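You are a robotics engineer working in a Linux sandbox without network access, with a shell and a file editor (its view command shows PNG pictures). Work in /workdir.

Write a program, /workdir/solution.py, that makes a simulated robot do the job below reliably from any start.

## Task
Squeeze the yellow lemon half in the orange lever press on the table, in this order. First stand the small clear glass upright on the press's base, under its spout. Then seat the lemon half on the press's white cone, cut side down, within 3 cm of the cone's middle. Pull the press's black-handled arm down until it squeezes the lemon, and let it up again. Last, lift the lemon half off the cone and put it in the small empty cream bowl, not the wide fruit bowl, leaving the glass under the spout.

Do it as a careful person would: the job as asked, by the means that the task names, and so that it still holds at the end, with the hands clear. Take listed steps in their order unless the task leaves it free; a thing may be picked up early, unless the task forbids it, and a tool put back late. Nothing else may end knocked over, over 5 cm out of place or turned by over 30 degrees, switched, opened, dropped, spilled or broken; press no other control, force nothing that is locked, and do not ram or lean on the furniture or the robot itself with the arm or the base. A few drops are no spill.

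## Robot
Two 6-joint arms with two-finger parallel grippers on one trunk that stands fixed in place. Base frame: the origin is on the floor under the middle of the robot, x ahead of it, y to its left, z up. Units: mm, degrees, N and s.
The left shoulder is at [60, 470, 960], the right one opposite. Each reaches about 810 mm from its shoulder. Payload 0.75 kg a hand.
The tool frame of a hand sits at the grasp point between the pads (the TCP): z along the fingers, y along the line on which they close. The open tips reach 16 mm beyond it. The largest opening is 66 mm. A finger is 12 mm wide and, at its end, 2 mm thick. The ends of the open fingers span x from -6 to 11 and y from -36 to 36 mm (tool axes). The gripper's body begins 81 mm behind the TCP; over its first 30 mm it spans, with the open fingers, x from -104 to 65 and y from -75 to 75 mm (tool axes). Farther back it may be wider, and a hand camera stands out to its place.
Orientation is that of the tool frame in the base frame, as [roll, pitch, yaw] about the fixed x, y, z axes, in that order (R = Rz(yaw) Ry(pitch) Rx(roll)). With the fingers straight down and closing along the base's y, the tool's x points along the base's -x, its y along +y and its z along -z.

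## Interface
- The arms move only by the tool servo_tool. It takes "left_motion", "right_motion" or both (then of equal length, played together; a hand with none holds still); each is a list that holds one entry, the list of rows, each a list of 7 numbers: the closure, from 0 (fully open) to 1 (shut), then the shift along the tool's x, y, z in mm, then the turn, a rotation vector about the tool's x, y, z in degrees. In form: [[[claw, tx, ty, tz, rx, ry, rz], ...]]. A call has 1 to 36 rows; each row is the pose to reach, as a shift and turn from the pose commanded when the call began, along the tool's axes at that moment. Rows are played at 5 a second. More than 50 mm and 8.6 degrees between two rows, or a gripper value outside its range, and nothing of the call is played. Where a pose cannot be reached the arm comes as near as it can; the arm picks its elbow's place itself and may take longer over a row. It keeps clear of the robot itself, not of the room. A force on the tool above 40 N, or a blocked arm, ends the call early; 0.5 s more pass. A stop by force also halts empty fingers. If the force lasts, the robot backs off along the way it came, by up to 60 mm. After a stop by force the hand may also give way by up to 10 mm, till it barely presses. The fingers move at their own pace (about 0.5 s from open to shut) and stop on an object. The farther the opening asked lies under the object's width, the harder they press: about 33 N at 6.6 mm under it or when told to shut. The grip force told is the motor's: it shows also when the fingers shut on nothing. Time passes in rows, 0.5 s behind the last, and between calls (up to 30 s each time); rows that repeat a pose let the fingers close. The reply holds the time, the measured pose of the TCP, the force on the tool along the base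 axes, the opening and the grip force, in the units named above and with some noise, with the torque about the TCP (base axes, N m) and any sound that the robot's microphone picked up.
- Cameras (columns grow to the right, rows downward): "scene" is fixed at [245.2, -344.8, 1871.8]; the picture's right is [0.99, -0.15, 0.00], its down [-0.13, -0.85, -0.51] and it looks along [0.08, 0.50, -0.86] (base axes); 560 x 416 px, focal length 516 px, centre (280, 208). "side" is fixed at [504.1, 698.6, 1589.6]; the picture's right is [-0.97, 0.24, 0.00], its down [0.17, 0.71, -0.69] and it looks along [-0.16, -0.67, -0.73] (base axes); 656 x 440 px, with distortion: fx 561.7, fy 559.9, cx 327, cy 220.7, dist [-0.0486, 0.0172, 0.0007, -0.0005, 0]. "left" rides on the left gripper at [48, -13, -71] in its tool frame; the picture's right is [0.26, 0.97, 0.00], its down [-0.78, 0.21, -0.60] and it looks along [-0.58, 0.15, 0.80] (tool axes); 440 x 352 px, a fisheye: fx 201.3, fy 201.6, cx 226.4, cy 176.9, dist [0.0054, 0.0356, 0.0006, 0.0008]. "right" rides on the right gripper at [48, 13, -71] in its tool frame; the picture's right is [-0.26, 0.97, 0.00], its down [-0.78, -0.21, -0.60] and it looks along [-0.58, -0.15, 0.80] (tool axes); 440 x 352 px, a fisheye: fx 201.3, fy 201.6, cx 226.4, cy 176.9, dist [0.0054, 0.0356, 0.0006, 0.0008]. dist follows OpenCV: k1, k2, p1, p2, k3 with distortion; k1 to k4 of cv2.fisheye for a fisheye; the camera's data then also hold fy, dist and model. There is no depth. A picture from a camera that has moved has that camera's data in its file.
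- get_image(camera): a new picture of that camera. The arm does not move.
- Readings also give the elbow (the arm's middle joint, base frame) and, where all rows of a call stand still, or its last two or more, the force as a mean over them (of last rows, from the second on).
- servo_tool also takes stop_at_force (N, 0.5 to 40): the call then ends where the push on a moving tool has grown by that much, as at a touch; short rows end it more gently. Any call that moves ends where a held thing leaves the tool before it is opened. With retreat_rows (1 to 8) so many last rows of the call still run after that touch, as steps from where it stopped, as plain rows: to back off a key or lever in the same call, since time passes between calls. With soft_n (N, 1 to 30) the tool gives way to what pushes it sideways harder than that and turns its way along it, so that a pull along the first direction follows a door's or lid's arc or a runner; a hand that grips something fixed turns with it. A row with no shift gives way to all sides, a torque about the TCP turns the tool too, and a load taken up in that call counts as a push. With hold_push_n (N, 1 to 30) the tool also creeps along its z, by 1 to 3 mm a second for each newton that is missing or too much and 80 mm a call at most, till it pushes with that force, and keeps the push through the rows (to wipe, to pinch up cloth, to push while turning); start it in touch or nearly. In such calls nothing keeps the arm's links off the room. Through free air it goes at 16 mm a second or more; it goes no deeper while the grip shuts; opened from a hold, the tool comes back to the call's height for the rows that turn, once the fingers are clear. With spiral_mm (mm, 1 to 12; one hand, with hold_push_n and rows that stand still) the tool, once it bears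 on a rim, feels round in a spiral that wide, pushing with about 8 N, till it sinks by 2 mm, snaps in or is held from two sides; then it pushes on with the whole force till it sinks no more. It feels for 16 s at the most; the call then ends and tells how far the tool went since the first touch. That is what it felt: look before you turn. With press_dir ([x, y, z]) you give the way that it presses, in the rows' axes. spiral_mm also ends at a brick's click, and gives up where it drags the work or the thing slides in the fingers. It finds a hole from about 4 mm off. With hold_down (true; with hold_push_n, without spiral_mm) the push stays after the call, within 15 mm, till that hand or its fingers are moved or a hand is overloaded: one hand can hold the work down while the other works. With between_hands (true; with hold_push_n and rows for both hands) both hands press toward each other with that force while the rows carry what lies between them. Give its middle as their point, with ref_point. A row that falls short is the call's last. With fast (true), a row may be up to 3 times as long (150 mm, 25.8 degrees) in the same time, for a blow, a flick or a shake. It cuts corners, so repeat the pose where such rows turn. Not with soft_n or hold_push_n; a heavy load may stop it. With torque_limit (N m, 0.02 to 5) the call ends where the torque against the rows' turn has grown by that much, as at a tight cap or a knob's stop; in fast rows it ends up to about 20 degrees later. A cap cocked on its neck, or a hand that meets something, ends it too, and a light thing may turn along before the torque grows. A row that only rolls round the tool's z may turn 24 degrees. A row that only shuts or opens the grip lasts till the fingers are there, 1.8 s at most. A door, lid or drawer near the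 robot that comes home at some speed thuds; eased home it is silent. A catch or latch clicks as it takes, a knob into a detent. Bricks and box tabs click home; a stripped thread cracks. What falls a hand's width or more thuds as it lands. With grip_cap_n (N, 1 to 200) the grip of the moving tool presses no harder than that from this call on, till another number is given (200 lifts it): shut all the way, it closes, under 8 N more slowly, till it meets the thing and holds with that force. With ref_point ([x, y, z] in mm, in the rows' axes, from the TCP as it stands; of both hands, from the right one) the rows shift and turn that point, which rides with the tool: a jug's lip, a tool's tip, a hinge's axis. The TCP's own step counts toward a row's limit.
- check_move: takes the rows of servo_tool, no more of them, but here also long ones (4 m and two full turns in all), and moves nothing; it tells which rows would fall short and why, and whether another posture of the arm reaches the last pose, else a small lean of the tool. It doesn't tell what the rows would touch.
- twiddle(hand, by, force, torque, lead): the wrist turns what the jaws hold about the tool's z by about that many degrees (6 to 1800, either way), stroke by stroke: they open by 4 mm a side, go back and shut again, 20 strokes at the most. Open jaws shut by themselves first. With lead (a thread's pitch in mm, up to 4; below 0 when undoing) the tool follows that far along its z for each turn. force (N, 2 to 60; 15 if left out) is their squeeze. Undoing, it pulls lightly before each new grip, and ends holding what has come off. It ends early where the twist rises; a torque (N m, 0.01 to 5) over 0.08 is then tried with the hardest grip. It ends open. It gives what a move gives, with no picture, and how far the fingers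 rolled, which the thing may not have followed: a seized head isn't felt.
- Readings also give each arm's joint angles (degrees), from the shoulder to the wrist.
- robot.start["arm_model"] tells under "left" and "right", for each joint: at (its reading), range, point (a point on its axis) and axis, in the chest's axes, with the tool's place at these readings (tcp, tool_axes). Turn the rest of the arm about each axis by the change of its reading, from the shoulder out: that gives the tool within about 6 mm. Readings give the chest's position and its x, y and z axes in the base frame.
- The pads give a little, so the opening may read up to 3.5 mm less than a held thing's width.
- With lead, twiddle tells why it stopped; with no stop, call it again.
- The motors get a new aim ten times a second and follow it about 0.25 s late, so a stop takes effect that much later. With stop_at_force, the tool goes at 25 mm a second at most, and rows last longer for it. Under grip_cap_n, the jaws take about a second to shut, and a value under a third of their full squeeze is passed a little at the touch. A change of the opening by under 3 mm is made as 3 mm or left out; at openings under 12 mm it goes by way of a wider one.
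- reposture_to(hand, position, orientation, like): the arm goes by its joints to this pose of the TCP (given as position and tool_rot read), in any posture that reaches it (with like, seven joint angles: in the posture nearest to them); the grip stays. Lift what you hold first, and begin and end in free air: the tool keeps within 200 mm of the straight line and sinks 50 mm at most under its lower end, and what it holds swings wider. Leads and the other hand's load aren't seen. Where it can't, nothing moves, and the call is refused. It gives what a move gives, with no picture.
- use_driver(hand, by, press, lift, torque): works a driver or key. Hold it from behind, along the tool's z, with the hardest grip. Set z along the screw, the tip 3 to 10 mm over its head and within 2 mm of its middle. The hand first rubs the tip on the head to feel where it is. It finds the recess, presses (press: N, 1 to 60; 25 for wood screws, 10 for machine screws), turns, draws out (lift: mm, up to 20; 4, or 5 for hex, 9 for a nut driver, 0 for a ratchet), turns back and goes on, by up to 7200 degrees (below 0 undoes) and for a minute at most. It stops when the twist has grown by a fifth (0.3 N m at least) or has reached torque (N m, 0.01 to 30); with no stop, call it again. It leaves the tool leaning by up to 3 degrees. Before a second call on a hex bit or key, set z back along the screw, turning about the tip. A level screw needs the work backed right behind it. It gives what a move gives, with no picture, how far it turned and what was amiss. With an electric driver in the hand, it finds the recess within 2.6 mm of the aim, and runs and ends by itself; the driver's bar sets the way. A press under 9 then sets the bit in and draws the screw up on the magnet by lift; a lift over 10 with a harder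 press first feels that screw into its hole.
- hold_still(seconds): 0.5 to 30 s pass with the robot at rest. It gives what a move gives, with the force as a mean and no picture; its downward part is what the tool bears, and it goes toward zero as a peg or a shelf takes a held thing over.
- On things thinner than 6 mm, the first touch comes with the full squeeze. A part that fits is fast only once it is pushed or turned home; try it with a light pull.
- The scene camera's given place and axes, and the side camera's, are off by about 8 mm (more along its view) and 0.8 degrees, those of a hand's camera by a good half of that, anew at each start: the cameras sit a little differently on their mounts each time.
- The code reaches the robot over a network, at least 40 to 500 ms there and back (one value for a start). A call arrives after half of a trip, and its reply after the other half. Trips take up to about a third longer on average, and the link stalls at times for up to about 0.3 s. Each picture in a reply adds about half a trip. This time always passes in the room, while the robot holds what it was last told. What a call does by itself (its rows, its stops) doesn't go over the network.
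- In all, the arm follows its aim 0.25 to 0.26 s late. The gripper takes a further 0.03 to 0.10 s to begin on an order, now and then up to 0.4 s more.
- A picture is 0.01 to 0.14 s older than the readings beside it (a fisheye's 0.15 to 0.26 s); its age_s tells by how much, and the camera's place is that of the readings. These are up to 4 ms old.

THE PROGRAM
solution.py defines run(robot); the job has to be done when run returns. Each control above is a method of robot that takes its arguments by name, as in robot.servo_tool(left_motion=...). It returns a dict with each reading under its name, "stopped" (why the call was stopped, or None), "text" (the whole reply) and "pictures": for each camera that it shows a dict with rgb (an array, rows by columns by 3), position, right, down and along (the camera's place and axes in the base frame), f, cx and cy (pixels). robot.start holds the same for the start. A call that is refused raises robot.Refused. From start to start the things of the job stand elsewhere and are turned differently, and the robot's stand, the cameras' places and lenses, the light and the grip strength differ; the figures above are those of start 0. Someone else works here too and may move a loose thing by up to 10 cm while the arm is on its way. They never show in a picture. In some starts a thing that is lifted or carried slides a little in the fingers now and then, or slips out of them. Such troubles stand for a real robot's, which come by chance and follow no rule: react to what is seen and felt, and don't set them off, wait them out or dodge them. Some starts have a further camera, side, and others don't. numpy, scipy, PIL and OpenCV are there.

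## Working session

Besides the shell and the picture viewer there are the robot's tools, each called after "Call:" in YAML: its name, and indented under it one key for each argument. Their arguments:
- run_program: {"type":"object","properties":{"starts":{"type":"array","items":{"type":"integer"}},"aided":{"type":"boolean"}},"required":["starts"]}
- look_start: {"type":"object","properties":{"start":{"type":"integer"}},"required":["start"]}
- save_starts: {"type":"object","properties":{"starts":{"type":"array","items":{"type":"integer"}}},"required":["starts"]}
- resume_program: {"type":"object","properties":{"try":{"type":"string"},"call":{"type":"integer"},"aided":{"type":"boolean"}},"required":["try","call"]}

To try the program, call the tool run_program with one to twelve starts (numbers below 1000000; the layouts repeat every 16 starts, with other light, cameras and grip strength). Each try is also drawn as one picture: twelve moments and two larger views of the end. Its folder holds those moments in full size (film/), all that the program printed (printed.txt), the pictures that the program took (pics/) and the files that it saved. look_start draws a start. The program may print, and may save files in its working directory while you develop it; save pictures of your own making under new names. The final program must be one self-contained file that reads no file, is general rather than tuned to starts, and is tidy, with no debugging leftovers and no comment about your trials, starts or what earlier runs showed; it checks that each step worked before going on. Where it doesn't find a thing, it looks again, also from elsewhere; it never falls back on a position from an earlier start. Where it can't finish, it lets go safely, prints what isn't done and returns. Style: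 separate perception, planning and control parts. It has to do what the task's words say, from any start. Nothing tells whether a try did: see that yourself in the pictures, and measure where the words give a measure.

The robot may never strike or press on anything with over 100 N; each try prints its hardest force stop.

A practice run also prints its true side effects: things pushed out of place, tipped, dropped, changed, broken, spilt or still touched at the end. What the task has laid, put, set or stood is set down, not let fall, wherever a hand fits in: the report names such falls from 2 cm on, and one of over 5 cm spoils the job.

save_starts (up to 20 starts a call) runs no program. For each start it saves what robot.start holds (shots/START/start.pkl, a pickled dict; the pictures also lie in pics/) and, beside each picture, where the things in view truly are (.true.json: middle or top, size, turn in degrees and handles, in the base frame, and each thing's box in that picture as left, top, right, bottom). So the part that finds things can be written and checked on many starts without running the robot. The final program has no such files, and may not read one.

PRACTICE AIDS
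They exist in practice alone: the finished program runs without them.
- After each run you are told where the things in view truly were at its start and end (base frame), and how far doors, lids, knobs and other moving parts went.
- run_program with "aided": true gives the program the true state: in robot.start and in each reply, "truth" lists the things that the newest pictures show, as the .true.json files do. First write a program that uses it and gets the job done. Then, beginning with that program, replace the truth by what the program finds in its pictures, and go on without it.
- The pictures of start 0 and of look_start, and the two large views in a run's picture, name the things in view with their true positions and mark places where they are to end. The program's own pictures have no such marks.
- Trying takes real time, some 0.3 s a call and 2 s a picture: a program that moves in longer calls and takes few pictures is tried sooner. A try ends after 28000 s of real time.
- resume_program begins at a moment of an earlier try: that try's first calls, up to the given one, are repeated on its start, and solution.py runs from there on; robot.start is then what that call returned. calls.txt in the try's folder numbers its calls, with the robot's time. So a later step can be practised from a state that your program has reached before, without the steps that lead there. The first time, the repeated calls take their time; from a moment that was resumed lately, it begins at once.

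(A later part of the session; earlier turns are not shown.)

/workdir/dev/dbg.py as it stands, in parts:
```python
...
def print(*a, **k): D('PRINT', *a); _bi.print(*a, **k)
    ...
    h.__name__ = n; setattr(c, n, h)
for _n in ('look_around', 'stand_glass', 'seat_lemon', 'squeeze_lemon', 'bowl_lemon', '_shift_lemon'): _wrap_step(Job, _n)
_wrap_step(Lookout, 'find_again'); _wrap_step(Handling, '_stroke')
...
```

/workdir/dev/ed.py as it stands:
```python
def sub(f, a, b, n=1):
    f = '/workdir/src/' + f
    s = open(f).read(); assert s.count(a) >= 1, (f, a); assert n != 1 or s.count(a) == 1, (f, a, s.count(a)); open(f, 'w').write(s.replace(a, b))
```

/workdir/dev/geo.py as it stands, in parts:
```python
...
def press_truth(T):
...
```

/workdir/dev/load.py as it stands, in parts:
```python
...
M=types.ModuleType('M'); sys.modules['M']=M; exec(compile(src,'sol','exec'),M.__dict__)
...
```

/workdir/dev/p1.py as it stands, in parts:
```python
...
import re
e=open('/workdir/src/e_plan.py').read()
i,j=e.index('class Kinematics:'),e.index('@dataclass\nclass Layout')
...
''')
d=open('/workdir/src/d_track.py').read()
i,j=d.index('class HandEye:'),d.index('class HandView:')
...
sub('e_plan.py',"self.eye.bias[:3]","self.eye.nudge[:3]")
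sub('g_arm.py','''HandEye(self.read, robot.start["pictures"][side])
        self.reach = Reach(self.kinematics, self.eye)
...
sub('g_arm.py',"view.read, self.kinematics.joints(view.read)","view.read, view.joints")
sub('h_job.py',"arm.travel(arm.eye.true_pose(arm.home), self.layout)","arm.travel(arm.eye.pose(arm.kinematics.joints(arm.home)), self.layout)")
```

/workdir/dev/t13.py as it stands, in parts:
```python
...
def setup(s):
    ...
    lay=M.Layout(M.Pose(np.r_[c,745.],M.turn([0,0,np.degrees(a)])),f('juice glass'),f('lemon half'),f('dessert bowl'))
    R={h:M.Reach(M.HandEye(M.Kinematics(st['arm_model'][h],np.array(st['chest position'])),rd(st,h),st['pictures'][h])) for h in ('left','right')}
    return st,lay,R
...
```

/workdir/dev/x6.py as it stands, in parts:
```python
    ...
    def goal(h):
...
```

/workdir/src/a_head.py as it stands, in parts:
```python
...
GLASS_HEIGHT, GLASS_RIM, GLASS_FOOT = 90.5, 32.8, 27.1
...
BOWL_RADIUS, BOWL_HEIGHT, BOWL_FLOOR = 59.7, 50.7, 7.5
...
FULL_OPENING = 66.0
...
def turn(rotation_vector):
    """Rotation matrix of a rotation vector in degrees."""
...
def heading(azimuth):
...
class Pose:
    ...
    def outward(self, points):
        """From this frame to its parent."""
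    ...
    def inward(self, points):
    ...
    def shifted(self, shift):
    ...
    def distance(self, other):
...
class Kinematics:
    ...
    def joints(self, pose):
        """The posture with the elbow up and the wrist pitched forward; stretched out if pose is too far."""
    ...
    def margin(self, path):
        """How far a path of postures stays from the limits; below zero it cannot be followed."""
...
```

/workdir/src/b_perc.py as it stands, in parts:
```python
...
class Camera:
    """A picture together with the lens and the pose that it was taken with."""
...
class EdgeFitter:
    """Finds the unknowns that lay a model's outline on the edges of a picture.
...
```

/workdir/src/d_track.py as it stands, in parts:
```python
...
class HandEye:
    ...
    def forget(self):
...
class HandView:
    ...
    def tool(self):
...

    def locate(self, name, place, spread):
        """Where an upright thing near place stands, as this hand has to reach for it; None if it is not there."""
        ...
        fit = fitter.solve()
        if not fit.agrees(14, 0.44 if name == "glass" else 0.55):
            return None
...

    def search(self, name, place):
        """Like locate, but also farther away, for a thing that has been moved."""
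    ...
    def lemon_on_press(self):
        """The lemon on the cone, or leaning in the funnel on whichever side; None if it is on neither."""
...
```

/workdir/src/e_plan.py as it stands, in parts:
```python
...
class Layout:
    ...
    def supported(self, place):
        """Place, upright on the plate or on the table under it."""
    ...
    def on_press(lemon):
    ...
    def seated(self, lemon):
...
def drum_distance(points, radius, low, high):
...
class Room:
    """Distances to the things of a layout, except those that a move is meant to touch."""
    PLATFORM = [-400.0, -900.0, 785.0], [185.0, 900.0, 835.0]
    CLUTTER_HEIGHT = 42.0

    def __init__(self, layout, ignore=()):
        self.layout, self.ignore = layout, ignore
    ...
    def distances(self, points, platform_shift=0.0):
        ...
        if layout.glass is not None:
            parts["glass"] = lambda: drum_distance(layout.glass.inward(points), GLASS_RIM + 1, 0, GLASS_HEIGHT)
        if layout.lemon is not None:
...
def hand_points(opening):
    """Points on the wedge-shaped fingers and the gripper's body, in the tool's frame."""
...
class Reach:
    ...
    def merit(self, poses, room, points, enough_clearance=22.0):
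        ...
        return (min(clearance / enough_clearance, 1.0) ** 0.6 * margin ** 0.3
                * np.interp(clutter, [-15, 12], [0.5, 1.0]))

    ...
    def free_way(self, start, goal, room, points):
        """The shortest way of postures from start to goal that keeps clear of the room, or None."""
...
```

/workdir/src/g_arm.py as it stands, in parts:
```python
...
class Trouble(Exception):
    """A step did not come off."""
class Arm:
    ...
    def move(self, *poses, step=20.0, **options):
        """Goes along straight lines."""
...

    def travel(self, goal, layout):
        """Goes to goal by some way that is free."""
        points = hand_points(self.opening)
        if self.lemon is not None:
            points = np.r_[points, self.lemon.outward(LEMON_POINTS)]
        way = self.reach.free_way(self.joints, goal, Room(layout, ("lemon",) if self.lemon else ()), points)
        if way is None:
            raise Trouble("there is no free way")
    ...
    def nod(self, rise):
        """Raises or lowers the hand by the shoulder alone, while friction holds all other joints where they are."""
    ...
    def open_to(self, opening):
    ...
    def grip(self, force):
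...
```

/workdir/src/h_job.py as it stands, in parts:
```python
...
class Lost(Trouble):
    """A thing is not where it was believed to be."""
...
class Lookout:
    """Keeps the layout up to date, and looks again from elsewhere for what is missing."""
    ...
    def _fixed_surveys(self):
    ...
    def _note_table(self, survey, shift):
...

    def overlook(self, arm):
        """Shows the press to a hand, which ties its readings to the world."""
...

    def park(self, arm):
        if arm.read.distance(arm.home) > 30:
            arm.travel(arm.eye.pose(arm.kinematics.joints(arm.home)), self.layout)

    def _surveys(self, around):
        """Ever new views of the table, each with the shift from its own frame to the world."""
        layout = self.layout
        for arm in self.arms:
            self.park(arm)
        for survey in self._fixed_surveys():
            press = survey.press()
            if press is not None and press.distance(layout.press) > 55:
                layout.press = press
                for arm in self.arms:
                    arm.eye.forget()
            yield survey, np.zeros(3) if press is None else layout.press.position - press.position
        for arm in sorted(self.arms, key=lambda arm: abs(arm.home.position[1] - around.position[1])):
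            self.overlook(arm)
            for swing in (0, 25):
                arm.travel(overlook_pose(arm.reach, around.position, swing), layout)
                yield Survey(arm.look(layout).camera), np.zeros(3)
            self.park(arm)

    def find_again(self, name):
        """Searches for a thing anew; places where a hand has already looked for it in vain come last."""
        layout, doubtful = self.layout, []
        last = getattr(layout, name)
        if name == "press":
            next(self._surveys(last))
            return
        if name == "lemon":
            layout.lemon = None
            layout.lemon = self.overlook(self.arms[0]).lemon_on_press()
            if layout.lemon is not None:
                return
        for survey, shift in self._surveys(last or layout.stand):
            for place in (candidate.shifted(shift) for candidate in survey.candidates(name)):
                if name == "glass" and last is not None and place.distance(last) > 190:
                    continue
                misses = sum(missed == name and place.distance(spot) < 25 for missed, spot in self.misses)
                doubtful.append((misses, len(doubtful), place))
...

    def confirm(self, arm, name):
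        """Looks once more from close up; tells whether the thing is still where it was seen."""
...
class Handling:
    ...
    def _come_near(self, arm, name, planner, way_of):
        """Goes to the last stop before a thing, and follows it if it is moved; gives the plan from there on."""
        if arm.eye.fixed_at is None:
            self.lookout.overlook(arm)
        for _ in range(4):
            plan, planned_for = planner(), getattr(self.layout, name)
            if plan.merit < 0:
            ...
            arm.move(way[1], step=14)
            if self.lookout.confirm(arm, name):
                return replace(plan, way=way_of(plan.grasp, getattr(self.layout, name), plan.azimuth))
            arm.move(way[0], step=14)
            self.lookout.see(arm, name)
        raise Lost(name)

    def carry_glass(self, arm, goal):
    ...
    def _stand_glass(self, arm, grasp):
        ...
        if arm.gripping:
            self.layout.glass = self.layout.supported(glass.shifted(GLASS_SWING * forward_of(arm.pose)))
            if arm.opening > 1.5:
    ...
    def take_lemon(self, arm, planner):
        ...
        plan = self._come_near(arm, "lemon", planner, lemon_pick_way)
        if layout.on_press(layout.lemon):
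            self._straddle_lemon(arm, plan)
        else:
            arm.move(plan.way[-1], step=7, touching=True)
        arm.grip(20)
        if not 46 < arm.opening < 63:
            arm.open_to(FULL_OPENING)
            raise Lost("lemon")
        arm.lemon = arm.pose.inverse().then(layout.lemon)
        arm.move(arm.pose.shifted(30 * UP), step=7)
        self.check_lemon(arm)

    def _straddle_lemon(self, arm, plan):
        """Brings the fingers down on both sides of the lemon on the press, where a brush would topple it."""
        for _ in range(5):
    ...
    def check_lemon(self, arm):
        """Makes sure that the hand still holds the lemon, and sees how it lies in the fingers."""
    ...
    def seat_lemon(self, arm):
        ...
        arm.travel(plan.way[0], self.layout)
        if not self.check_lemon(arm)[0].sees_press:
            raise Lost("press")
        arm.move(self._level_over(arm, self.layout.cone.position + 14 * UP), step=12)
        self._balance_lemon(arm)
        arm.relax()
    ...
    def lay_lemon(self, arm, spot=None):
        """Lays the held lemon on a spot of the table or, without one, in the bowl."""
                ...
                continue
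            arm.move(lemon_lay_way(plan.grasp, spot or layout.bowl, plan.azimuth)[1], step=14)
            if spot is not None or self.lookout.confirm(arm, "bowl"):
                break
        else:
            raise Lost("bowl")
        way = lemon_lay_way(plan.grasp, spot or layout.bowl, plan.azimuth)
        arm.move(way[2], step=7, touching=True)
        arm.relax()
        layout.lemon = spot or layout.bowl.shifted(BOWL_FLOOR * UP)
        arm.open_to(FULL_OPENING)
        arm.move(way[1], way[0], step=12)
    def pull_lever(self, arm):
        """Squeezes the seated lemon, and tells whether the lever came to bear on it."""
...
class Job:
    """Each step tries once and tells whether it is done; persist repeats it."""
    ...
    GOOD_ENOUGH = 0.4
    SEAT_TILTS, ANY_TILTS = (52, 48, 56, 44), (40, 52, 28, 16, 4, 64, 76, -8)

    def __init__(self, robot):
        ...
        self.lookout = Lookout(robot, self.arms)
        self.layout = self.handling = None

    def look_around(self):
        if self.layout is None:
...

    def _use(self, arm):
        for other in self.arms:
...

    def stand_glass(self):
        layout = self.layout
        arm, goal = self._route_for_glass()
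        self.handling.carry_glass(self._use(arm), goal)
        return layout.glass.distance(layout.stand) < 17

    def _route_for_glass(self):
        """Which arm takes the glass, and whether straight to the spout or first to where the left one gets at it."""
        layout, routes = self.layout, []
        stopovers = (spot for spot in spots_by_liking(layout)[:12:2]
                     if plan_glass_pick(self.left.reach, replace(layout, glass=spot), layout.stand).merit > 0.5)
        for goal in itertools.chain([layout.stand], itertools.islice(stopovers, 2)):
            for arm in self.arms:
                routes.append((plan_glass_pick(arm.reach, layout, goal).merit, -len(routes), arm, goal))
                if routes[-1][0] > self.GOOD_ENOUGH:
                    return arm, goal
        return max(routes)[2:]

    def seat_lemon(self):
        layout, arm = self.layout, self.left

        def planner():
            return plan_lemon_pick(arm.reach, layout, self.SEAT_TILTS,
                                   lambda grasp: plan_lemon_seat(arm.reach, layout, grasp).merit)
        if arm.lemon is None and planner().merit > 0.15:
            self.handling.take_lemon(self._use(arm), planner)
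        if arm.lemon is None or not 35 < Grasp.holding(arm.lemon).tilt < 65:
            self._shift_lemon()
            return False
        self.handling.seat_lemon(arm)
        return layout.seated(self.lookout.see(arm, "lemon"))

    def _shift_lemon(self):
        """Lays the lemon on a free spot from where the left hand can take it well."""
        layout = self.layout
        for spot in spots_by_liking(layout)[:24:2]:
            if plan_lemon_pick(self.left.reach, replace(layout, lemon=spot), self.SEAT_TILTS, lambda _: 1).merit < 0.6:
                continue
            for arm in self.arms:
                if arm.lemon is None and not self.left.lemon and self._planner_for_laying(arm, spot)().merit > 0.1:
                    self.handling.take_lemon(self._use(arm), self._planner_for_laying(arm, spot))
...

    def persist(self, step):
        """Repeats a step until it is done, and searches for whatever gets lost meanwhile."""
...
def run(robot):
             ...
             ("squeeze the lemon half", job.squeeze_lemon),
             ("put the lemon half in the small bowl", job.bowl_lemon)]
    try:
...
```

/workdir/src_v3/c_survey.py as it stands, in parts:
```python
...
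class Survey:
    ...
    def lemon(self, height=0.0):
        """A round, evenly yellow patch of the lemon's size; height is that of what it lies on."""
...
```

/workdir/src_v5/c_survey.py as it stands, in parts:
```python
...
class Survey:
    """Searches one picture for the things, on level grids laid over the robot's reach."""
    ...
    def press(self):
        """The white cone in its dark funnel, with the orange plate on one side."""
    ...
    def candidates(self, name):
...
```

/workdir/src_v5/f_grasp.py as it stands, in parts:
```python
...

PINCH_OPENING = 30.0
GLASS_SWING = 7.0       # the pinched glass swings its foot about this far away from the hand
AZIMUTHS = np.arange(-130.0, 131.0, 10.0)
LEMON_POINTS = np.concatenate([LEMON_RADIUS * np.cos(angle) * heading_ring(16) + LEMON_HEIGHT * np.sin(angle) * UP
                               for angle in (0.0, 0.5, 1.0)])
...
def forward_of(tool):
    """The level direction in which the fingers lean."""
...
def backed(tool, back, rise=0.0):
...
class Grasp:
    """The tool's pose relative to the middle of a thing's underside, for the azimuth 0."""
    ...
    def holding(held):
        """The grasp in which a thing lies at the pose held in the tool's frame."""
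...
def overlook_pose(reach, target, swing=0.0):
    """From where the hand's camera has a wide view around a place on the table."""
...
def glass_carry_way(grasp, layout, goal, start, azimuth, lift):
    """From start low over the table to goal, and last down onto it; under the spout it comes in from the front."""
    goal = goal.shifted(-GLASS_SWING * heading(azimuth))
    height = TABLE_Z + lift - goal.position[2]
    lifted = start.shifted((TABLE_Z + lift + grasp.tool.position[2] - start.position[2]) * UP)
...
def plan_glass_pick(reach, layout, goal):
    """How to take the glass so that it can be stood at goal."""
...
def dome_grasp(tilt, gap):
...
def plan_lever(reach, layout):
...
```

View /workdir/v/m.png

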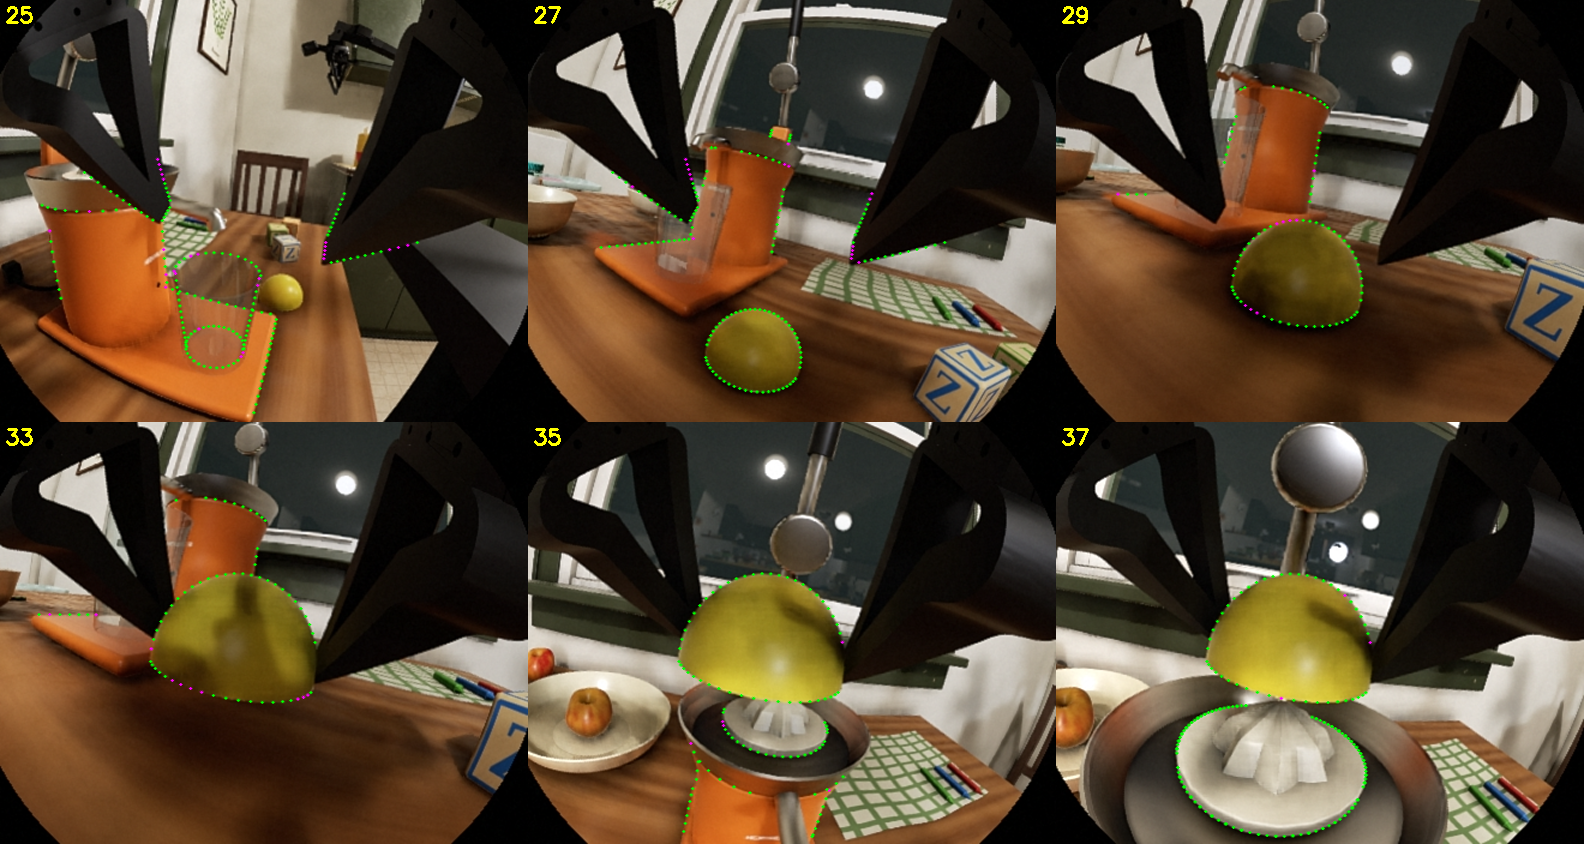

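```bash
cd /workdir/dev; cat > p2.py <<'EOF'
from ed import sub
# planning
sub('e_plan.py','    CLUTTER_HEIGHT = 42.0\n','    CLUTTER_HEIGHT = 42.0\n    GLASS_SPARE = 8.0       # the glass is hard to see and easy to tip\n')
sub('e_plan.py','drum_distance(layout.glass.inward(points), GLASS_RIM + 1, 0, GLASS_HEIGHT)','drum_distance(layout.glass.inward(points), GLASS_RIM + self.GLASS_SPARE,\n                                                   0, GLASS_HEIGHT + self.GLASS_SPARE)')
sub('e_plan.py','[-15, 12], [0.5, 1.0]','[-15, 12], [0.4, 1.0]')
sub('f_grasp.py','GLASS_SWING = 7.0       # the pinched glass swings its foot about this far away from the hand\n','')
sub('f_grasp.py','    goal = goal.shifted(-GLASS_SWING * heading(azimuth))\n','')
sub('h_job.py','self.layout.supported(glass.shifted(GLASS_SWING * forward_of(arm.pose)))','self.layout.supported(glass)')
EOF
python3 p2.py; cat > t30.py <<'EOF'
from t13 import *
for s in map(int,sys.argv[1:]):
    st,lay,R=setup(s); sv=M.Survey(M.Camera(st['pictures']['scene'])); p=sv.press(); shift=lay.press.position-p.position
    lo=M.Lookout(None,None); lo.layout=lay; lo._note_table(sv,shift); g0=lay.glass; lay.glass=lay.stand; t=time.time()
    o=f'{s}'
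    for h,r in R.items():
        p=M.plan_lemon_pick(r,lay,M.Job.SEAT_TILTS,lambda g:1); c=M.plan_lemon_seat(r,lay,M.dome_grasp(48,1.5))
        o+=f' {h[0]} pick {p.merit:.2f} az{p.azimuth:.0f} seat {c.merit:.2f} az{c.azimuth:.0f}'
    print(o)
    if M.plan_lemon_pick(R['left'],lay,M.Job.SEAT_TILTS,lambda g:1).merit>.7: continue
    S=M.spots_by_liking(lay); print('  spots',len(S))
    for spot in S[:60]:
        p=M.plan_lemon_pick(R['left'],M.replace(lay,lemon=spot),(48,),lambda g:1)
        if p.merit>.6:
            print('  ',spot.position[:2],f'left {p.merit:.2f} az{p.azimuth:.0f}',*[f"{h[0]} {q.merit:.2f} t{q.grasp and q.grasp.tilt:.0f}" for h,r in R.items() if (q:=M.plan_lemon_pick(r,lay,(40,16),lambda g:M.plan_lemon_lay(r,lay,spot,g).merit)).merit>0])
EOF
time python3 t30.py 0 7 9 11 12 8 15
```

```text
0 l pick -1.00 az0 seat 0.95 az-20 r pick 0.72 az120 seat 0.83 az40
  spots 135
   [372. -51.] left 0.95 az0 l 0.93 t16 r 0.98 t16
   [372. -75.] left 1.00 az-30 l 0.97 t16 r 0.98 t16
   [396. -51.] left 0.89 az-5 l 0.86 t16 r 0.97 t16
   [372. -99.] left 0.74 az-30 l 0.91 t16 r 0.98 t16
   [396. -75.] left 1.00 az-30 l 0.95 t16 r 0.98 t16
   [420. -51.] left 0.87 az-5 l 0.67 t16 r 0.93 t16
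   [396. -99.] left 0.80 az-35 l 0.93 t16 r 0.98 t16
   [420. -75.] left 1.00 az-25 l 0.91 t16 r 0.97 t16
   [ 396. -123.] left 0.65 az-35 l 0.81 t16 r 0.98 t16
   [420. -99.] left 0.82 az-35 l 0.92 t16 r 0.98 t16
   [ 420. -123.] left 0.63 az-40 l 0.86 t16 r 0.97 t16
   [444. -99.] left 0.91 az-30 l 0.66 t16 r 0.93 t16
   [468. 381.] left 1.00 az-100 l 0.92 t16
   [444. 405.] left 1.00 az-120 l 0.97 t16
   [468. 405.] left 1.00 az-110 l 0.97 t16
   [444. 429.] left 1.00 az-115 l 0.96 t16
   [468. 429.] left 1.00 az-115 l 0.97 t16
   [420. 453.] left 0.95 az-115 l 0.94 t16
   [444. 453.] left 1.00 az-110 l 0.96 t16
   [468. 453.] left 1.00 az-115 l 0.97 t16
   [396. 477.] left 0.94 az95 l 0.94 t16
   [420. 477.] left 0.99 az90 l 0.94 t16
   [444. 477.] left 1.00 az-105 l 0.96 t16
   [468. 477.] left 1.00 az-115 l 0.97 t16
   [396. 501.] left 0.94 az95 l 0.94 t16
   [420. 501.] left 1.00 az95 l 0.94 t16
7 l pick 0.15 az-70 seat 0.94 az-10 r pick 0.72 az115 seat -0.53 az-130
  spots 110
   [425. -31.] left 0.76 az-25 l 0.94 t16 r 0.96 t16
   [ 281. -103.] left 0.69 az-110 l 0.65 t16 r 0.88 t16
   [ 257. -103.] left 0.73 az-120 l 0.81 t16 r 0.78 t16
   [425. -55.] left 0.71 az-30 l 0.93 t16 r 0.96 t16
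   [ 281. -127.] left 0.69 az-100 l 0.66 t16 r 0.92 t16
   [ 257. -127.] left 0.69 az-120 l 0.60 t16 r 0.85 t16
   [425. -79.] left 0.69 az-85 l 0.81 t16 r 0.97 t16
   [449. 425.] left 0.72 az-85 l 0.97 t16
   [449. 449.] left 0.81 az-65 l 0.97 t16
   [425. 473.] left 0.73 az-50 l 0.94 t16
   [449. 473.] left 0.76 az-55 l 0.97 t16
   [425. 497.] left 0.75 az-110 l 0.94 t16
   [449. 497.] left 0.83 az-80 l 0.97 t16
   [449. 521.] left 1.00 az-80 l 0.97 t16
   [425. 545.] left 0.96 az-105 l 0.94 t16
   [449. 545.] left 1.00 az-90 l 0.97 t16
   [401. 569.] left 0.77 az110 l 0.94 t16
   [425. 569.] left 0.95 az-105 l 0.94 t16
   [449. 569.] left 1.00 az-100 l 0.97 t16
   [473. 569.] left 1.00 az-90 l 0.96 t16
   [401. 593.] left 0.86 az105 l 0.94 t16
   [425. 593.] left 0.93 az-105 l 0.96 t16
   [449. 593.] left 1.00 az-100 l 0.97 t16
   [473. 593.] left 1.00 az-100 l 0.97 t16
   [401. 617.] left 1.00 az110 l 0.94 t16
   [425. 617.] left 0.97 az100 l 0.97 t16
   [449. 617.] left 1.00 az-100 l 0.97 t16
   [473. 617.] left 1.00 az-95 l 0.97 t16
   [401. 641.] left 1.00 az120 l 0.95 t16
9 l pick 0.54 az-75 seat 0.96 az-20 r pick 0.89 az80 seat -0.55 az-130
  spots 151
   [366. -53.] left 0.94 az0 l 0.98 t16 r 0.98 t16
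   [390. -29.] left 0.75 az10 l 0.74 t16 r 0.98 t16
   [318. -77.] left 0.66 az-80 l 0.98 t16 r 0.97 t16
   [342. -77.] left 0.64 az-45 l 0.97 t16 r 0.96 t16
   [390. -53.] left 1.00 az-5 l 0.95 t16 r 0.98 t16
   [366. -77.] left 1.00 az-30 l 0.97 t16 r 0.97 t16
   [390. -77.] left 1.00 az-30 l 0.95 t16 r 0.98 t16
   [414. -53.] left 0.91 az-5 l 0.94 t16 r 0.98 t16
   [ 318. -101.] left 0.99 az-95 l 0.97 t16 r 0.91 t16
   [414. -77.] left 1.00 az-30 l 0.93 t16 r 0.98 t16
   [438. -53.] left 0.88 az-10 l 0.74 t16 r 0.98 t16
   [438. -77.] left 0.93 az-25 l 0.93 t16 r 0.98 t16
   [462. -53.] left 0.85 az-15 l 0.61 t16 r 0.95 t16
   [ 438. -101.] left 0.70 az-35 l 0.88 t16 r 0.98 t16
   [462. -77.] left 0.95 az-25 l 0.91 t16 r 0.98 t16
   [486. -53.] left 0.71 az-15 l 0.51 t16 r 0.95 t16
   [ 462. -101.] left 0.66 az-35 l 0.82 t16 r 0.98 t16
   [486. -77.] left 0.72 az-25 l 0.81 t16 r 0.96 t16
   [438. 235.] left 0.78 az-135 l 0.88 t16
   [462. 235.] left 1.00 az-135 l 0.86 t16
   [462. 259.] left 1.00 az-135 l 0.98 t16
   [486. 259.] left 1.00 az-130 l 0.98 t16
   [462. 283.] left 1.00 az-135 l 0.97 t16
   [486. 283.] left 1.00 az-130 l 0.98 t16
   [462. 307.] left 1.00 az-135 l 0.97 t16
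   [510. 283.] left 1.00 az-120 l 0.98 t16
   [486. 307.] left 1.00 az-130 l 0.98 t16
   [510. 307.] left 1.00 az-125 l 0.98 t16
   [462. 331.] left 1.00 az-135 l 0.97 t16
   [486. 331.] left 1.00 az-130 l 0.97 t16
   [534. 307.] left 1.00 az-115 l 0.98 t16
   [510. 331.] left 1.00 az-120 l 0.98 t16
   [462. 355.] left 1.00 az-135 l 0.97 t16
   [486. 355.] left 1.00 az-130 l 0.97 t16
   [510. 355.] left 1.00 az-120 l 0.98 t16
   [462. 379.] left 1.00 az-130 l 0.97 t16
   [486. 379.] left 1.00 az-125 l 0.97 t16
   [510. 379.] left 1.00 az-120 l 0.98 t16
   [486. 403.] left 1.00 az-125 l 0.97 t16
   [510. 403.] left 1.00 az-120 l 0.98 t16
   [486. 427.] left 1.00 az-120 l 0.97 t16
   [510. 427.] left 1.00 az-115 l 0.98 t16
   [486. 451.] left 1.00 az-120 l 0.97 t16
   [510. 451.] left 1.00 az-115 l 0.98 t16
11 l pick 0.55 az5 seat 0.96 az-20 r pick 1.00 az110 seat -0.55 az-130
  spots 160
   [304.   9.] left 0.71 az-80 l 0.63 t16 r 0.98 t16
   [304. -15.] left 0.69 az-85 l 0.63 t16 r 0.98 t16
   [304.  33.] left 0.67 az-80 l 0.63 t16 r 0.98 t16
   [304. -39.] left 0.80 az-80 l 0.63 t16 r 0.98 t16
   [304. -63.] left 0.77 az-85 l 0.63 t16 r 0.98 t16
   [328. -87.] left 0.65 az-90 l 0.63 t16 r 0.94 t16
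   [352. -87.] left 0.78 az-40 l 0.63 t16 r 0.94 t16
   [304. -87.] left 1.00 az-95 l 0.63 t16 r 0.97 t16
   [ 328. -111.] left 0.96 az-90 l 0.63 t16 r 0.91 t16
   [304. 153.] left 0.72 az75 l 0.63 t16 r 0.67 t40
   [328. 225.] left 0.66 az55 l 0.63 t16
   [352. 225.] left 0.62 az30 l 0.63 t16
   [304. 225.] left 0.66 az75 l 0.63 t16
   [328. 249.] left 0.93 az70 l 0.63 t16
   [352. 249.] left 0.87 az60 l 0.63 t16
   [304. 249.] left 0.78 az80 l 0.63 t16
   [328. 273.] left 0.85 az70 l 0.63 t16
   [352. 273.] left 0.91 az55 l 0.63 t16
   [304. 273.] left 0.63 az85 l 0.63 t16
   [328. 297.] left 0.66 az65 l 0.63 t16
   [352. 297.] left 0.82 az45 l 0.63 t16
   [328. 321.] left 0.69 az65 l 0.63 t16
   [352. 321.] left 0.69 az50 l 0.63 t16
   [304. 345.] left 0.67 az-130 l 0.63 t16
   [376. 345.] left 0.63 az-100 l 0.63 t16
   [496. 393.] left 1.00 az-80 l 0.63 t16
   [520. 393.] left 1.00 az-60 l 0.63 t16
   [496. 417.] left 1.00 az-95 l 0.63 t16
12 l pick 0.80 az10 seat 0.96 az-20 r pick 1.00 az125 seat -0.55 az-130
8 l pick 0.76 az-70 seat 0.94 az-10 r pick 1.00 az85 seat -0.54 az-130
15 l pick 0.94 az-85 seat 0.94 az-10 r pick 1.00 az95 seat -0.54 az-130
real	3m28.214s
user	3m26.180s
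sys	0m0.877s
```

```bash
cd /workdir/dev; grep -n "STOP" ../runs/014_start7/dbg.txt | cut -c1-330; grep -n -A3 "STOP" ../runs/014_start7/dbg.txt | tail -5 | cut -c1-200; cat > p3.py <<'EOF'
from ed import sub
h=open('/workdir/src/h_job.py').read()
i,j=h.index('    def overlook(self, arm):'),h.index('    def confirm(self, arm, name):')
h=h[:i]+'''    def park(self, arm):
        if arm.read.distance(arm.home) > 30:
            arm.travel(arm.eye.pose(arm.kinematics.joints(arm.home)), self.layout)

    def make_room(self, arm):
        for other in self.arms:
            if other is not arm:
                self.park(other)

    def _views(self, arm, place):
        """Wide views around a place by one hand's camera, each from somewhere else."""
        self.make_room(arm)
        for swing in (0, -25, 25):
            pose = overlook_pose(arm.reach, place.position, swing)
            if arm.kinematics.margin(arm.reach.joints(pose)) > 0:
                arm.travel(pose, self.layout)
                yield arm.look(self.layout)

    def overlook(self, arm):
        """Shows the press to a hand, which ties its readings to the world."""
        for view in self._views(arm, self.layout.press):
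            if view.sees_press:
                return view
        raise Lost("press")

    def _surveys(self, around):
        """Ever new views of the table, each with the shift from its own frame to the world."""
        layout, holders = self.layout, [arm for arm in self.arms if arm.lemon is not None]
        for arm in self.arms:
            if arm not in holders:
                self.park(arm)
        for survey in self._fixed_surveys():
            press = survey.press()
            agrees = press is not None and press.distance(layout.press) < 55
            yield survey, layout.press.position - press.position if agrees else np.zeros(3)
        for arm in holders or sorted(self.arms, key=lambda arm: abs(arm.home.position[1] - around.position[1])):
            if arm.eye.fixed_at is None:
                self.overlook(arm)
            for view in self._views(arm, around):
                yield Survey(view.camera), np.zeros(3)

    def _find_press_again(self):
        for arm in self.arms:
            self.park(arm)
        for survey in self._fixed_surveys():
            press = survey.press()
            if press is not None:
                self.layout.press = press
                for arm in self.arms:
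                    arm.eye.forget()
                return
        raise Trouble("the press was not found")

    def _find_on_press(self, name):
        """The glass on the plate, or the lemon on the cone or in the funnel; None if it is not there."""
        layout = self.layout
        for view in self._views(self.arms[0], layout.press):
            found = view.lemon_on_press() if name == "lemon" else view.locate(name, layout.stand, 18.0)
            if view.sees_press and (found is not None or name == "lemon"):
                return found
        return None

    def find_again(self, name):
        """Searches for a thing anew; places where a hand has already looked for it in vain come last."""
        layout, doubtful = self.layout, []
        last = getattr(layout, name)
        if name == "press":
            self._find_press_again()
            return
        if name == "lemon":
            layout.lemon = None
        if name == "lemon" or name == "glass" and last is not None and last.distance(layout.stand) < 120:
            found = self._find_on_press(name)
            if found is not None:
                setattr(layout, name, found)
                return
        for survey, shift in self._surveys(last or layout.stand):
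            for place in (candidate.shifted(shift) for candidate in survey.candidates(name)):
                if name == "lemon" or last is None or place.distance(last) < 160:
                    misses = sum(missed == name and place.distance(spot) < 25 for missed, spot in self.misses)
                    doubtful.append((misses, len(doubtful), place))
                    if not misses:
                        setattr(layout, name, layout.supported(place))
                        self._note_table(survey, shift)
                        return
        if not doubtful:
            raise Trouble(f"the {name} was not found")
        setattr(layout, name, layout.supported(min(doubtful)[2]))

    def see(self, arm, name):
        """Finds a thing with a hand's camera from near by, if need be with a second look from higher up."""
        layout, place, here = self.layout, getattr(self.layout, name), arm.pose

        def look():
            view = arm.look(layout)
            return view.lemon_on_press() if name == "lemon" and layout.on_press(place) else view.search(name, place)
        seen, higher = look(), backed(here, 25, 45)
        if seen is None and arm.can_move(higher, layout):
            arm.move(higher)
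            seen = look()
            arm.move(here)
        if seen is None:
            self.misses.append((name, place))
            raise Lost(name)
        setattr(layout, name, seen)
        return seen

'''+h[j:]
open('/workdir/src/h_job.py','w').write(h)
sub('h_job.py','''        if arm.eye.fixed_at is None:
            self.lookout.overlook(arm)
        for _ in range(4):
            plan, planned_for''','''        self.lookout.make_room(arm)
        if arm.eye.fixed_at is None:
            self.lookout.overlook(arm)
        for _ in range(4):
            plan, planned_for''')
sub('h_job.py','''            if self.lookout.confirm(arm, name):
                return replace(plan, way=way_of(plan.grasp, getattr(self.layout, name), plan.azimuth))
            arm.move(way[0], step=14)
            self.lookout.see(arm, name)
        raise Lost(name)
''','''            if self._still_there(arm, name, way):
                return replace(plan, way=way_of(plan.grasp, getattr(self.layout, name), plan.azimuth))
        raise Lost(name)

    def _still_there(self, arm, name, way):
        """At the second pose of a way, whether the thing has stayed; in doubt the hand steps back to look."""
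        place = getattr(self.layout, name)
        if self.lookout.confirm(arm, name):
            return True
        arm.move(way[0], step=14)
        if self.lookout.see(arm, name).distance(place) > 5:
            return False
        arm.move(way[1], step=14)
        return True
''')
sub('h_job.py','''        if layout.on_press(layout.lemon):
            self._straddle_lemon(arm, plan)
        else:
            arm.move(plan.way[-1], step=7, touching=True)
        arm.grip(20)
        if not 46 < arm.opening < 63:
            arm.open_to(FULL_OPENING)
            raise Lost("lemon")
''','''        if layout.on_press(layout.lemon):
            self._straddle_lemon(arm, plan)
        else:
            arm.move(plan.way[-1], step=7, touching=True)
        arm.grip(20)
        if 40 < arm.opening < DEEP_GRIP and not layout.on_press(layout.lemon):
            arm.open_to(FULL_OPENING)
            arm.nod(-5)
            arm.grip(20)
        if not 46 < arm.opening < 63:
            arm.open_to(FULL_OPENING)
            arm.move(*plan.way[-2::-1], step=12)
            raise Lost("lemon")
''')
sub('f_grasp.py','PINCH_OPENING = 30.0\n','''PINCH_OPENING = 30.0
DEEP_GRIP = 53.0        # a narrower grip holds the lemon too high on its dome
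SEAT_TILTS, ANY_TILTS = (52, 48, 56, 44), (40, 52, 28, 16, 4, 64, 76, -8)
''')
sub('h_job.py','''        if not self.check_lemon(arm)[0].sees_press:
            raise Lost("press")
''','''        if not self.check_lemon(arm)[0].sees_press:
            self.lookout.overlook(arm)
            arm.travel(plan.way[0], self.layout)
''')
sub('h_job.py','''            arm.move(lemon_lay_way(plan.grasp, spot or layout.bowl, plan.azimuth)[1], step=14)
            if spot is not None or self.lookout.confirm(arm, "bowl"):
                break
''','''            way = lemon_lay_way(plan.grasp, spot or layout.bowl, plan.azimuth)
            arm.move(way[1], step=14)
            if spot is not None or self._still_there(arm, "bowl", way):
                break
''')
sub('h_job.py','''        layout = self.layout
        plan = plan_lever(arm.reach, layout)
''','''        layout = self.layout
        self.lookout.make_room(arm)
        plan = plan_lever(arm.reach, layout)
''')
h=open('/workdir/src/h_job.py').read()
i,j=h.index('    def _use(self, arm):'),h.index('    def persist(self, step):')
h=h[:i]+'''    def stand_glass(self):
        layout = self.layout
        self.handling.carry_glass(*self._route_for_glass())
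        return layout.glass.distance(layout.stand) < self.UNDER_SPOUT - 4

    def _route_for_glass(self):
        """Which arm takes the glass, and whether straight to the spout or first to where the left one gets at it."""
        layout, routes = self.layout, []
        stopovers = (spot for spot in spots_by_liking(layout)[:12:2]
                     if plan_glass_pick(self.left.reach, replace(layout, glass=spot), layout.stand).merit > 0.5)
        for goal in itertools.chain([layout.stand], itertools.islice(stopovers, 2)):
            for arm in self.arms:
                routes.append((plan_glass_pick(arm.reach, layout, goal).merit, -len(routes), arm, goal))
                if routes[-1][0] > self.GOOD_ENOUGH:
                    return arm, goal
        return max(routes)[2:]

    def keep_glass_under_spout(self):
        self.lookout.find_again("glass")
        if self.layout.glass.distance(self.layout.stand) > self.UNDER_SPOUT:
            self.persist(self.stand_glass)
        return True

    def seat_lemon(self):
        layout, arm = self.layout, self.left

        def planner():
            return plan_lemon_pick(arm.reach, layout, SEAT_TILTS,
                                   lambda grasp: plan_lemon_seat(arm.reach, layout, grasp).merit)
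        choosy = not (self.lemon_shifted or layout.on_press(layout.lemon))
        if not any(each.lemon for each in self.arms) and planner().merit > (0.5 if choosy else 0.15):
            self.handling.take_lemon(arm, planner)
        if arm.lemon is None or not 35 < Grasp.holding(arm.lemon).tilt < 65:
            self._shift_lemon()
            return False
        self.handling.seat_lemon(arm)
        return layout.seated(self.lookout.see(arm, "lemon"))

    def _shift_lemon(self):
        """Lays the lemon on a free spot from where the left hand can take it well."""
        spot, self.lemon_shifted = spot_for_lemon(self.left.reach, self.layout), True
        if spot is None:
            raise Trouble("there is no free spot for the lemon")
        arm = next((arm for arm in self.arms if arm.lemon is not None), None)
        if arm is None:
            arm = max(self.arms, key=lambda arm: min(self._planner_for_laying(arm, spot)().merit, 0.6))
            self.handling.take_lemon(arm, self._planner_for_laying(arm, spot))
        self.handling.lay_lemon(arm, spot)
        self.lookout.see(arm, "lemon")

    def _planner_for_laying(self, arm, spot=None):
        layout = self.layout
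        return lambda: plan_lemon_pick(arm.reach, layout, ANY_TILTS, lambda grasp: plan_lemon_lay(
            arm.reach, layout, spot or layout.bowl, grasp).merit)

    def squeeze_lemon(self):
        if not self.layout.seated(self.layout.lemon):
            self.persist(self.seat_lemon)
        self.keep_glass_under_spout()
        squeezed = self.handling.pull_lever(self.left)
        self.layout.lemon = self.left.look(self.layout).lemon_on_press() or self.layout.lemon
        return squeezed

    def bowl_lemon(self):
        layout, arm = self.layout, self.left
        if arm.lemon is None:
            if self.right.lemon is not None or self._planner_for_laying(arm)().merit < 0.15:
                self._shift_lemon()
            self.handling.take_lemon(arm, self._planner_for_laying(arm))
        self.handling.lay_lemon(arm)
        lemons = Survey(arm.look(layout).camera).lemons(BOWL_FLOOR)
        if not any(lemon.distance(layout.bowl) < 40 for lemon in lemons):
            self.lookout.find_again("lemon")
        return layout.lemon.distance(layout.bowl) < 40

'''+h[j:]
open('/workdir/src/h_job.py','w').write(h)
sub('h_job.py','''    SEAT_TILTS, ANY_TILTS = (52, 48, 56, 44), (40, 52, 28, 16, 4, 64, 76, -8)
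''','''    UNDER_SPOUT = 22.0      # how far the glass's middle may lie from under the spout
''')
sub('h_job.py','''        self.layout = self.handling = None
''','''        self.layout = self.handling = None
        self.lemon_shifted = False
''')
sub('h_job.py','''        for arm in self.arms:
            if arm.lemon is not None and arm.opening < 40:
                arm.open_to(FULL_OPENING)
                lost = "lemon"
''','''        for arm in self.arms:
            if arm.lemon is not None:
                arm.grip(20)
                if arm.opening < 40:
                    arm.open_to(FULL_OPENING)
                    lost = "lemon"
''')
sub('h_job.py','''             ("put the lemon half in the small bowl", job.bowl_lemon)]''','''             ("put the lemon half in the small bowl", job.bowl_lemon),
             ("leave the glass under the spout", job.keep_glass_under_spout)]''')
open('/workdir/src/f_grasp.py','a').write('''def spot_for_lemon(reach, layout):
    """A free spot from which the arm can well take the lemon to seat it."""
    best = 0.0, None
    for spot in spots_by_liking(layout)[:40]:
        merit = plan_lemon_pick(reach, replace(layout, lemon=spot), SEAT_TILTS[1:2], lambda _: 1.0).merit
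        best = max(best, (merit, spot), key=lambda entry: entry[0])
        if merit > 0.75:
            break
    return best[1]


''')
sub('g_arm.py','''    def travel(self, goal, layout):
        """Goes to goal by some way that is free."""
        points = hand_points(self.opening)
        if self.lemon is not None:
            points = np.r_[points, self.lemon.outward(LEMON_POINTS)]
        way = self.reach.free_way(self.joints, goal, Room(layout, ("lemon",) if self.lemon else ()), points)
''','''    def _room_and_points(self, layout):
        if self.lemon is None:
            return Room(layout), hand_points(self.opening)
        return Room(layout, ("lemon",)), np.r_[hand_points(self.opening), self.lemon.outward(LEMON_POINTS)]

    def can_move(self, goal, layout):
        return self.reach.merit([self.pose, goal], *self._room_and_points(layout)) > 0.5

    def travel(self, goal, layout):
        """Goes to goal by some way that is free."""
        way = self.reach.free_way(self.joints, goal, *self._room_and_points(layout))
''')
EOF
python3 p3.py; sed -i "s/'bowl_lemon', '_shift_lemon'/'bowl_lemon', '_shift_lemon', 'keep_glass_under_spout'/" dbg.py; cd ..; ./mk.sh; tail -30 src/f_grasp.py
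```

```text
49:  #31 t=72.2 l take_lemon.move r8 p=[297.5, 60.1, 758.5] F=[-3.9, 3.9, 1.5] w=66.0 gf=0.0 STOP stopped in row 8 (left hand): the force on the tool passed its limit at 40 N (the readings are from after the stop); the commanded pose is now the measured one EXTRA stops so far: 1, the hardest at 40 N stopped in row 8 (left hand):
108:  #60 t=134.9 l seat_lemon.travel r20 p=[346.8, 458.5, 1114.7] F=[3.3, -1.1, 3.5] w=0.0 gf=0.1 STOP stopped in row 4 (left hand): the held thing left the tool; the commanded pose is now the measured one EXTRA heard: thud stops so far: 1, the hardest at 40 N stopped in row 4 (left hand): the held thing left the tool; the comm
--
108:  #60 t=134.9 l seat_lemon.travel r20 p=[346.8, 458.5, 1114.7] F=[3.3, -1.1, 3.5] w=0.0 gf=0.1 STOP stopped in row 4 (left hand): the held thing left the tool; the commanded pose is now the measur
109-PRINT seat_lemon: the left arm was stopped: stopped in row 4 (left hand): the held thing left the tool; the commanded pose is now the measured one
110-  #61 t=136.5 l _recover.open_to r3 p=[346.8, 458.6, 1114.7] F=[0.7, -1.3, 0.6] w=65.8 gf=0.0  EXTRA stops so far: 1, the hardest at 40 N
111-STEP find_again lemon
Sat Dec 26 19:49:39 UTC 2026

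def plan_lever(reach, layout):
    """The grip on the handle with which the arm can follow the whole stroke."""
    room, points, plans = Room(layout, ("lever",)), hand_points(FULL_OPENING), []
    for option in itertools.product(np.arange(0, 61, 10), np.arange(0, 51, 10), (-1, 1)):
        grip = handle_grip(*option)
        stroke = [layout.lever(lean).then(grip) for lean in np.linspace(LEVER_REST, 92.0, 7)]
        way = [stroke[0].drawn_back(65), stroke[0]]
        plans.append(Plan(reach.merit(way + stroke[1:], room, points), Grasp(grip), way=way))
    return best_plan(plans)


def spots_by_liking(layout):
    """Free spots on the table, the nearest to the plate's front corner first."""
    room, corner = Room(layout, ("table",)), Pose(layout.press.outward([PLATE_FRONT - 40, -PLATE_SIDE - 30, 0]))
    spots = [spot for spot in layout.free_spots if room.distances(spot.position[None] + 15 * UP)[0] > 55]
    return sorted(spots, key=corner.distance)


def spot_for_lemon(reach, layout):
    """A free spot from which the arm can well take the lemon to seat it."""
    best = 0.0, None
    for spot in spots_by_liking(layout)[:40]:
        merit = plan_lemon_pick(reach, replace(layout, lemon=spot), SEAT_TILTS[1:2], lambda _: 1.0).merit
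        best = max(best, (merit, spot), key=lambda entry: entry[0])
        if merit > 0.75:
            break
    return best[1]
```

```bash
cd /workdir/dev; cat > t31.py <<'EOF'
import glob; from rl import *
fits=[]; so=M.EdgeFitter.solve
def so2(s,*a,**k): f=so(s,*a,**k); fits.append(f); return f
M.EdgeFitter.solve=so2
for d in sorted(glob.glob('/workdir/runs/01[34]_*')):
    run=d.split('/')[-1]; L=log(run)
    for e in L.values():
        if e['kind']=='pic' and 'state' in e and abs(e['read'][e['cam']+'_position'][2]-1035)<12 and e['state']['lemon'] is not None:
            v=view(e)
            if not v.sees_press or abs(v.tool.axes[2,2])<.85: continue
            st=M.Pose(v.press.outward(M.STAND)); r=v.locate('glass',st,18.); f=fits[-1]
            c,a=press_truth(e['truth']); g=M.Pose(np.r_[c,745.],M.turn([0,0,np.degrees(a)])).inward(e['truth']['juice glass']['centre'])[:2]
            print(run,e['n'],e['cam'][0],f'{f.matched.sum()}/{f.shown.sum()}',r and v.press.inward(r.position)[:2],'true',g)
EOF
python3 t31.py
```

```text
013_start1 3 l 15/49 None true [ -59. -134.]
013_start1 88 l 27/34 [-117.    -9.2] true [-120.   -9.]
013_start1 90 l 0/0 None true [-120.   -9.]
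013_start1 95 r 67/70 [-118.4   -7.1] true [-120.   -9.]
013_start1 97 r 65/75 [-117.3   -6.4] true [-120.   -9.]
013_start1 99 r 57/75 [-120.8   -6.2] true [-120.   -9.]
013_start1 108 l 26/33 [-117.2   -9.1] true [-120.   -9.]
013_start1 110 l 0/0 None true [-120.   -9.]
013_start1 115 r 53/56 [-120.6   -7.7] true [-120.   -9.]
013_start1 117 r 65/75 [-118.7   -6.1] true [-120.   -9.]
013_start1 119 r 57/75 [-120.8   -6.4] true [-120.   -9.]
013_start1 128 l 19/25 [-122.8    4. ] true [-120.   -9.]
013_start1 130 l 0/0 None true [-120.   -9.]
013_start1 135 r 56/60 [-119.9   -6.8] true [-120.   -9.]
013_start1 137 r 67/75 [-118.    -5.6] true [-120.   -9.]
013_start1 139 r 57/75 [-120.8   -5.8] true [-120.   -9.]
013_start10 3 l 15/43 None true [-147. -211.]
013_start3 3 l 17/42 None true [-123.2 -127.2]
013_start3 93 l 0/0 None true [-127.2    3.7]
013_start3 95 l 0/0 None true [-127.2    3.7]
013_start3 105 l 20/27 [-123.5    2.9] true [-127.2    3.7]
013_start4 3 l 8/69 None true [-101.4 -147.4]
014_start0 3 l 6/72 None true [ -72. -198.]
014_start11 3 l 10/35 None true [ -53. -221.]
014_start11 6 r 2/5 None true [ -53. -221.]
014_start12 3 l 11/61 None true [ -73. -183.]
014_start14 3 l 11/51 None true [-149.5 -193.7]
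014_start15 3 l 15/65 None true [ -53. -215.]
014_start2 3 l 14/62 None true [-132.6 -150.3]
014_start3 3 l 14/41 None true [-123.2 -127.2]
014_start5 3 l 10/70 None true [ -77. -163.]
014_start6 3 l 18/62 None true [ -28.2 -239.3]
014_start6 6 r 24/69 None true [ -28.2 -239.3]
014_start7 3 l 7/49 None true [ -82. -171.]
014_start8 3 l 10/62 None true [ -99. -173.]
014_start9 3 l 17/41 None true [ -67. -201.]
```

```bash
cd /workdir/dev; python3 - <<'EOF'
from ed import sub
sub('d_track.py','''    def locate(self, name, place, spread):''','''    def locate(self, name, place, spread, strict=False):''')
sub('d_track.py','''        if not fit.agrees(14, 0.44 if name == "glass" else 0.55):''','''        if not fit.agrees(30 if strict else 14, 0.44 if name == "glass" and not strict else 0.55):''')
sub('h_job.py','''        for view in self._views(self.arms[0], layout.press):
            found = view.lemon_on_press() if name == "lemon" else view.locate(name, layout.stand, 18.0)
''','''        for view in self._views(self.arms[0], layout.press if name == "lemon" else layout.stand):
            found = view.lemon_on_press() if name == "lemon" else view.locate(name, layout.stand, 18.0, strict=True)
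''')
EOF
cd ..; ./mk.sh
```

```text
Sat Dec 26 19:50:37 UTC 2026
```

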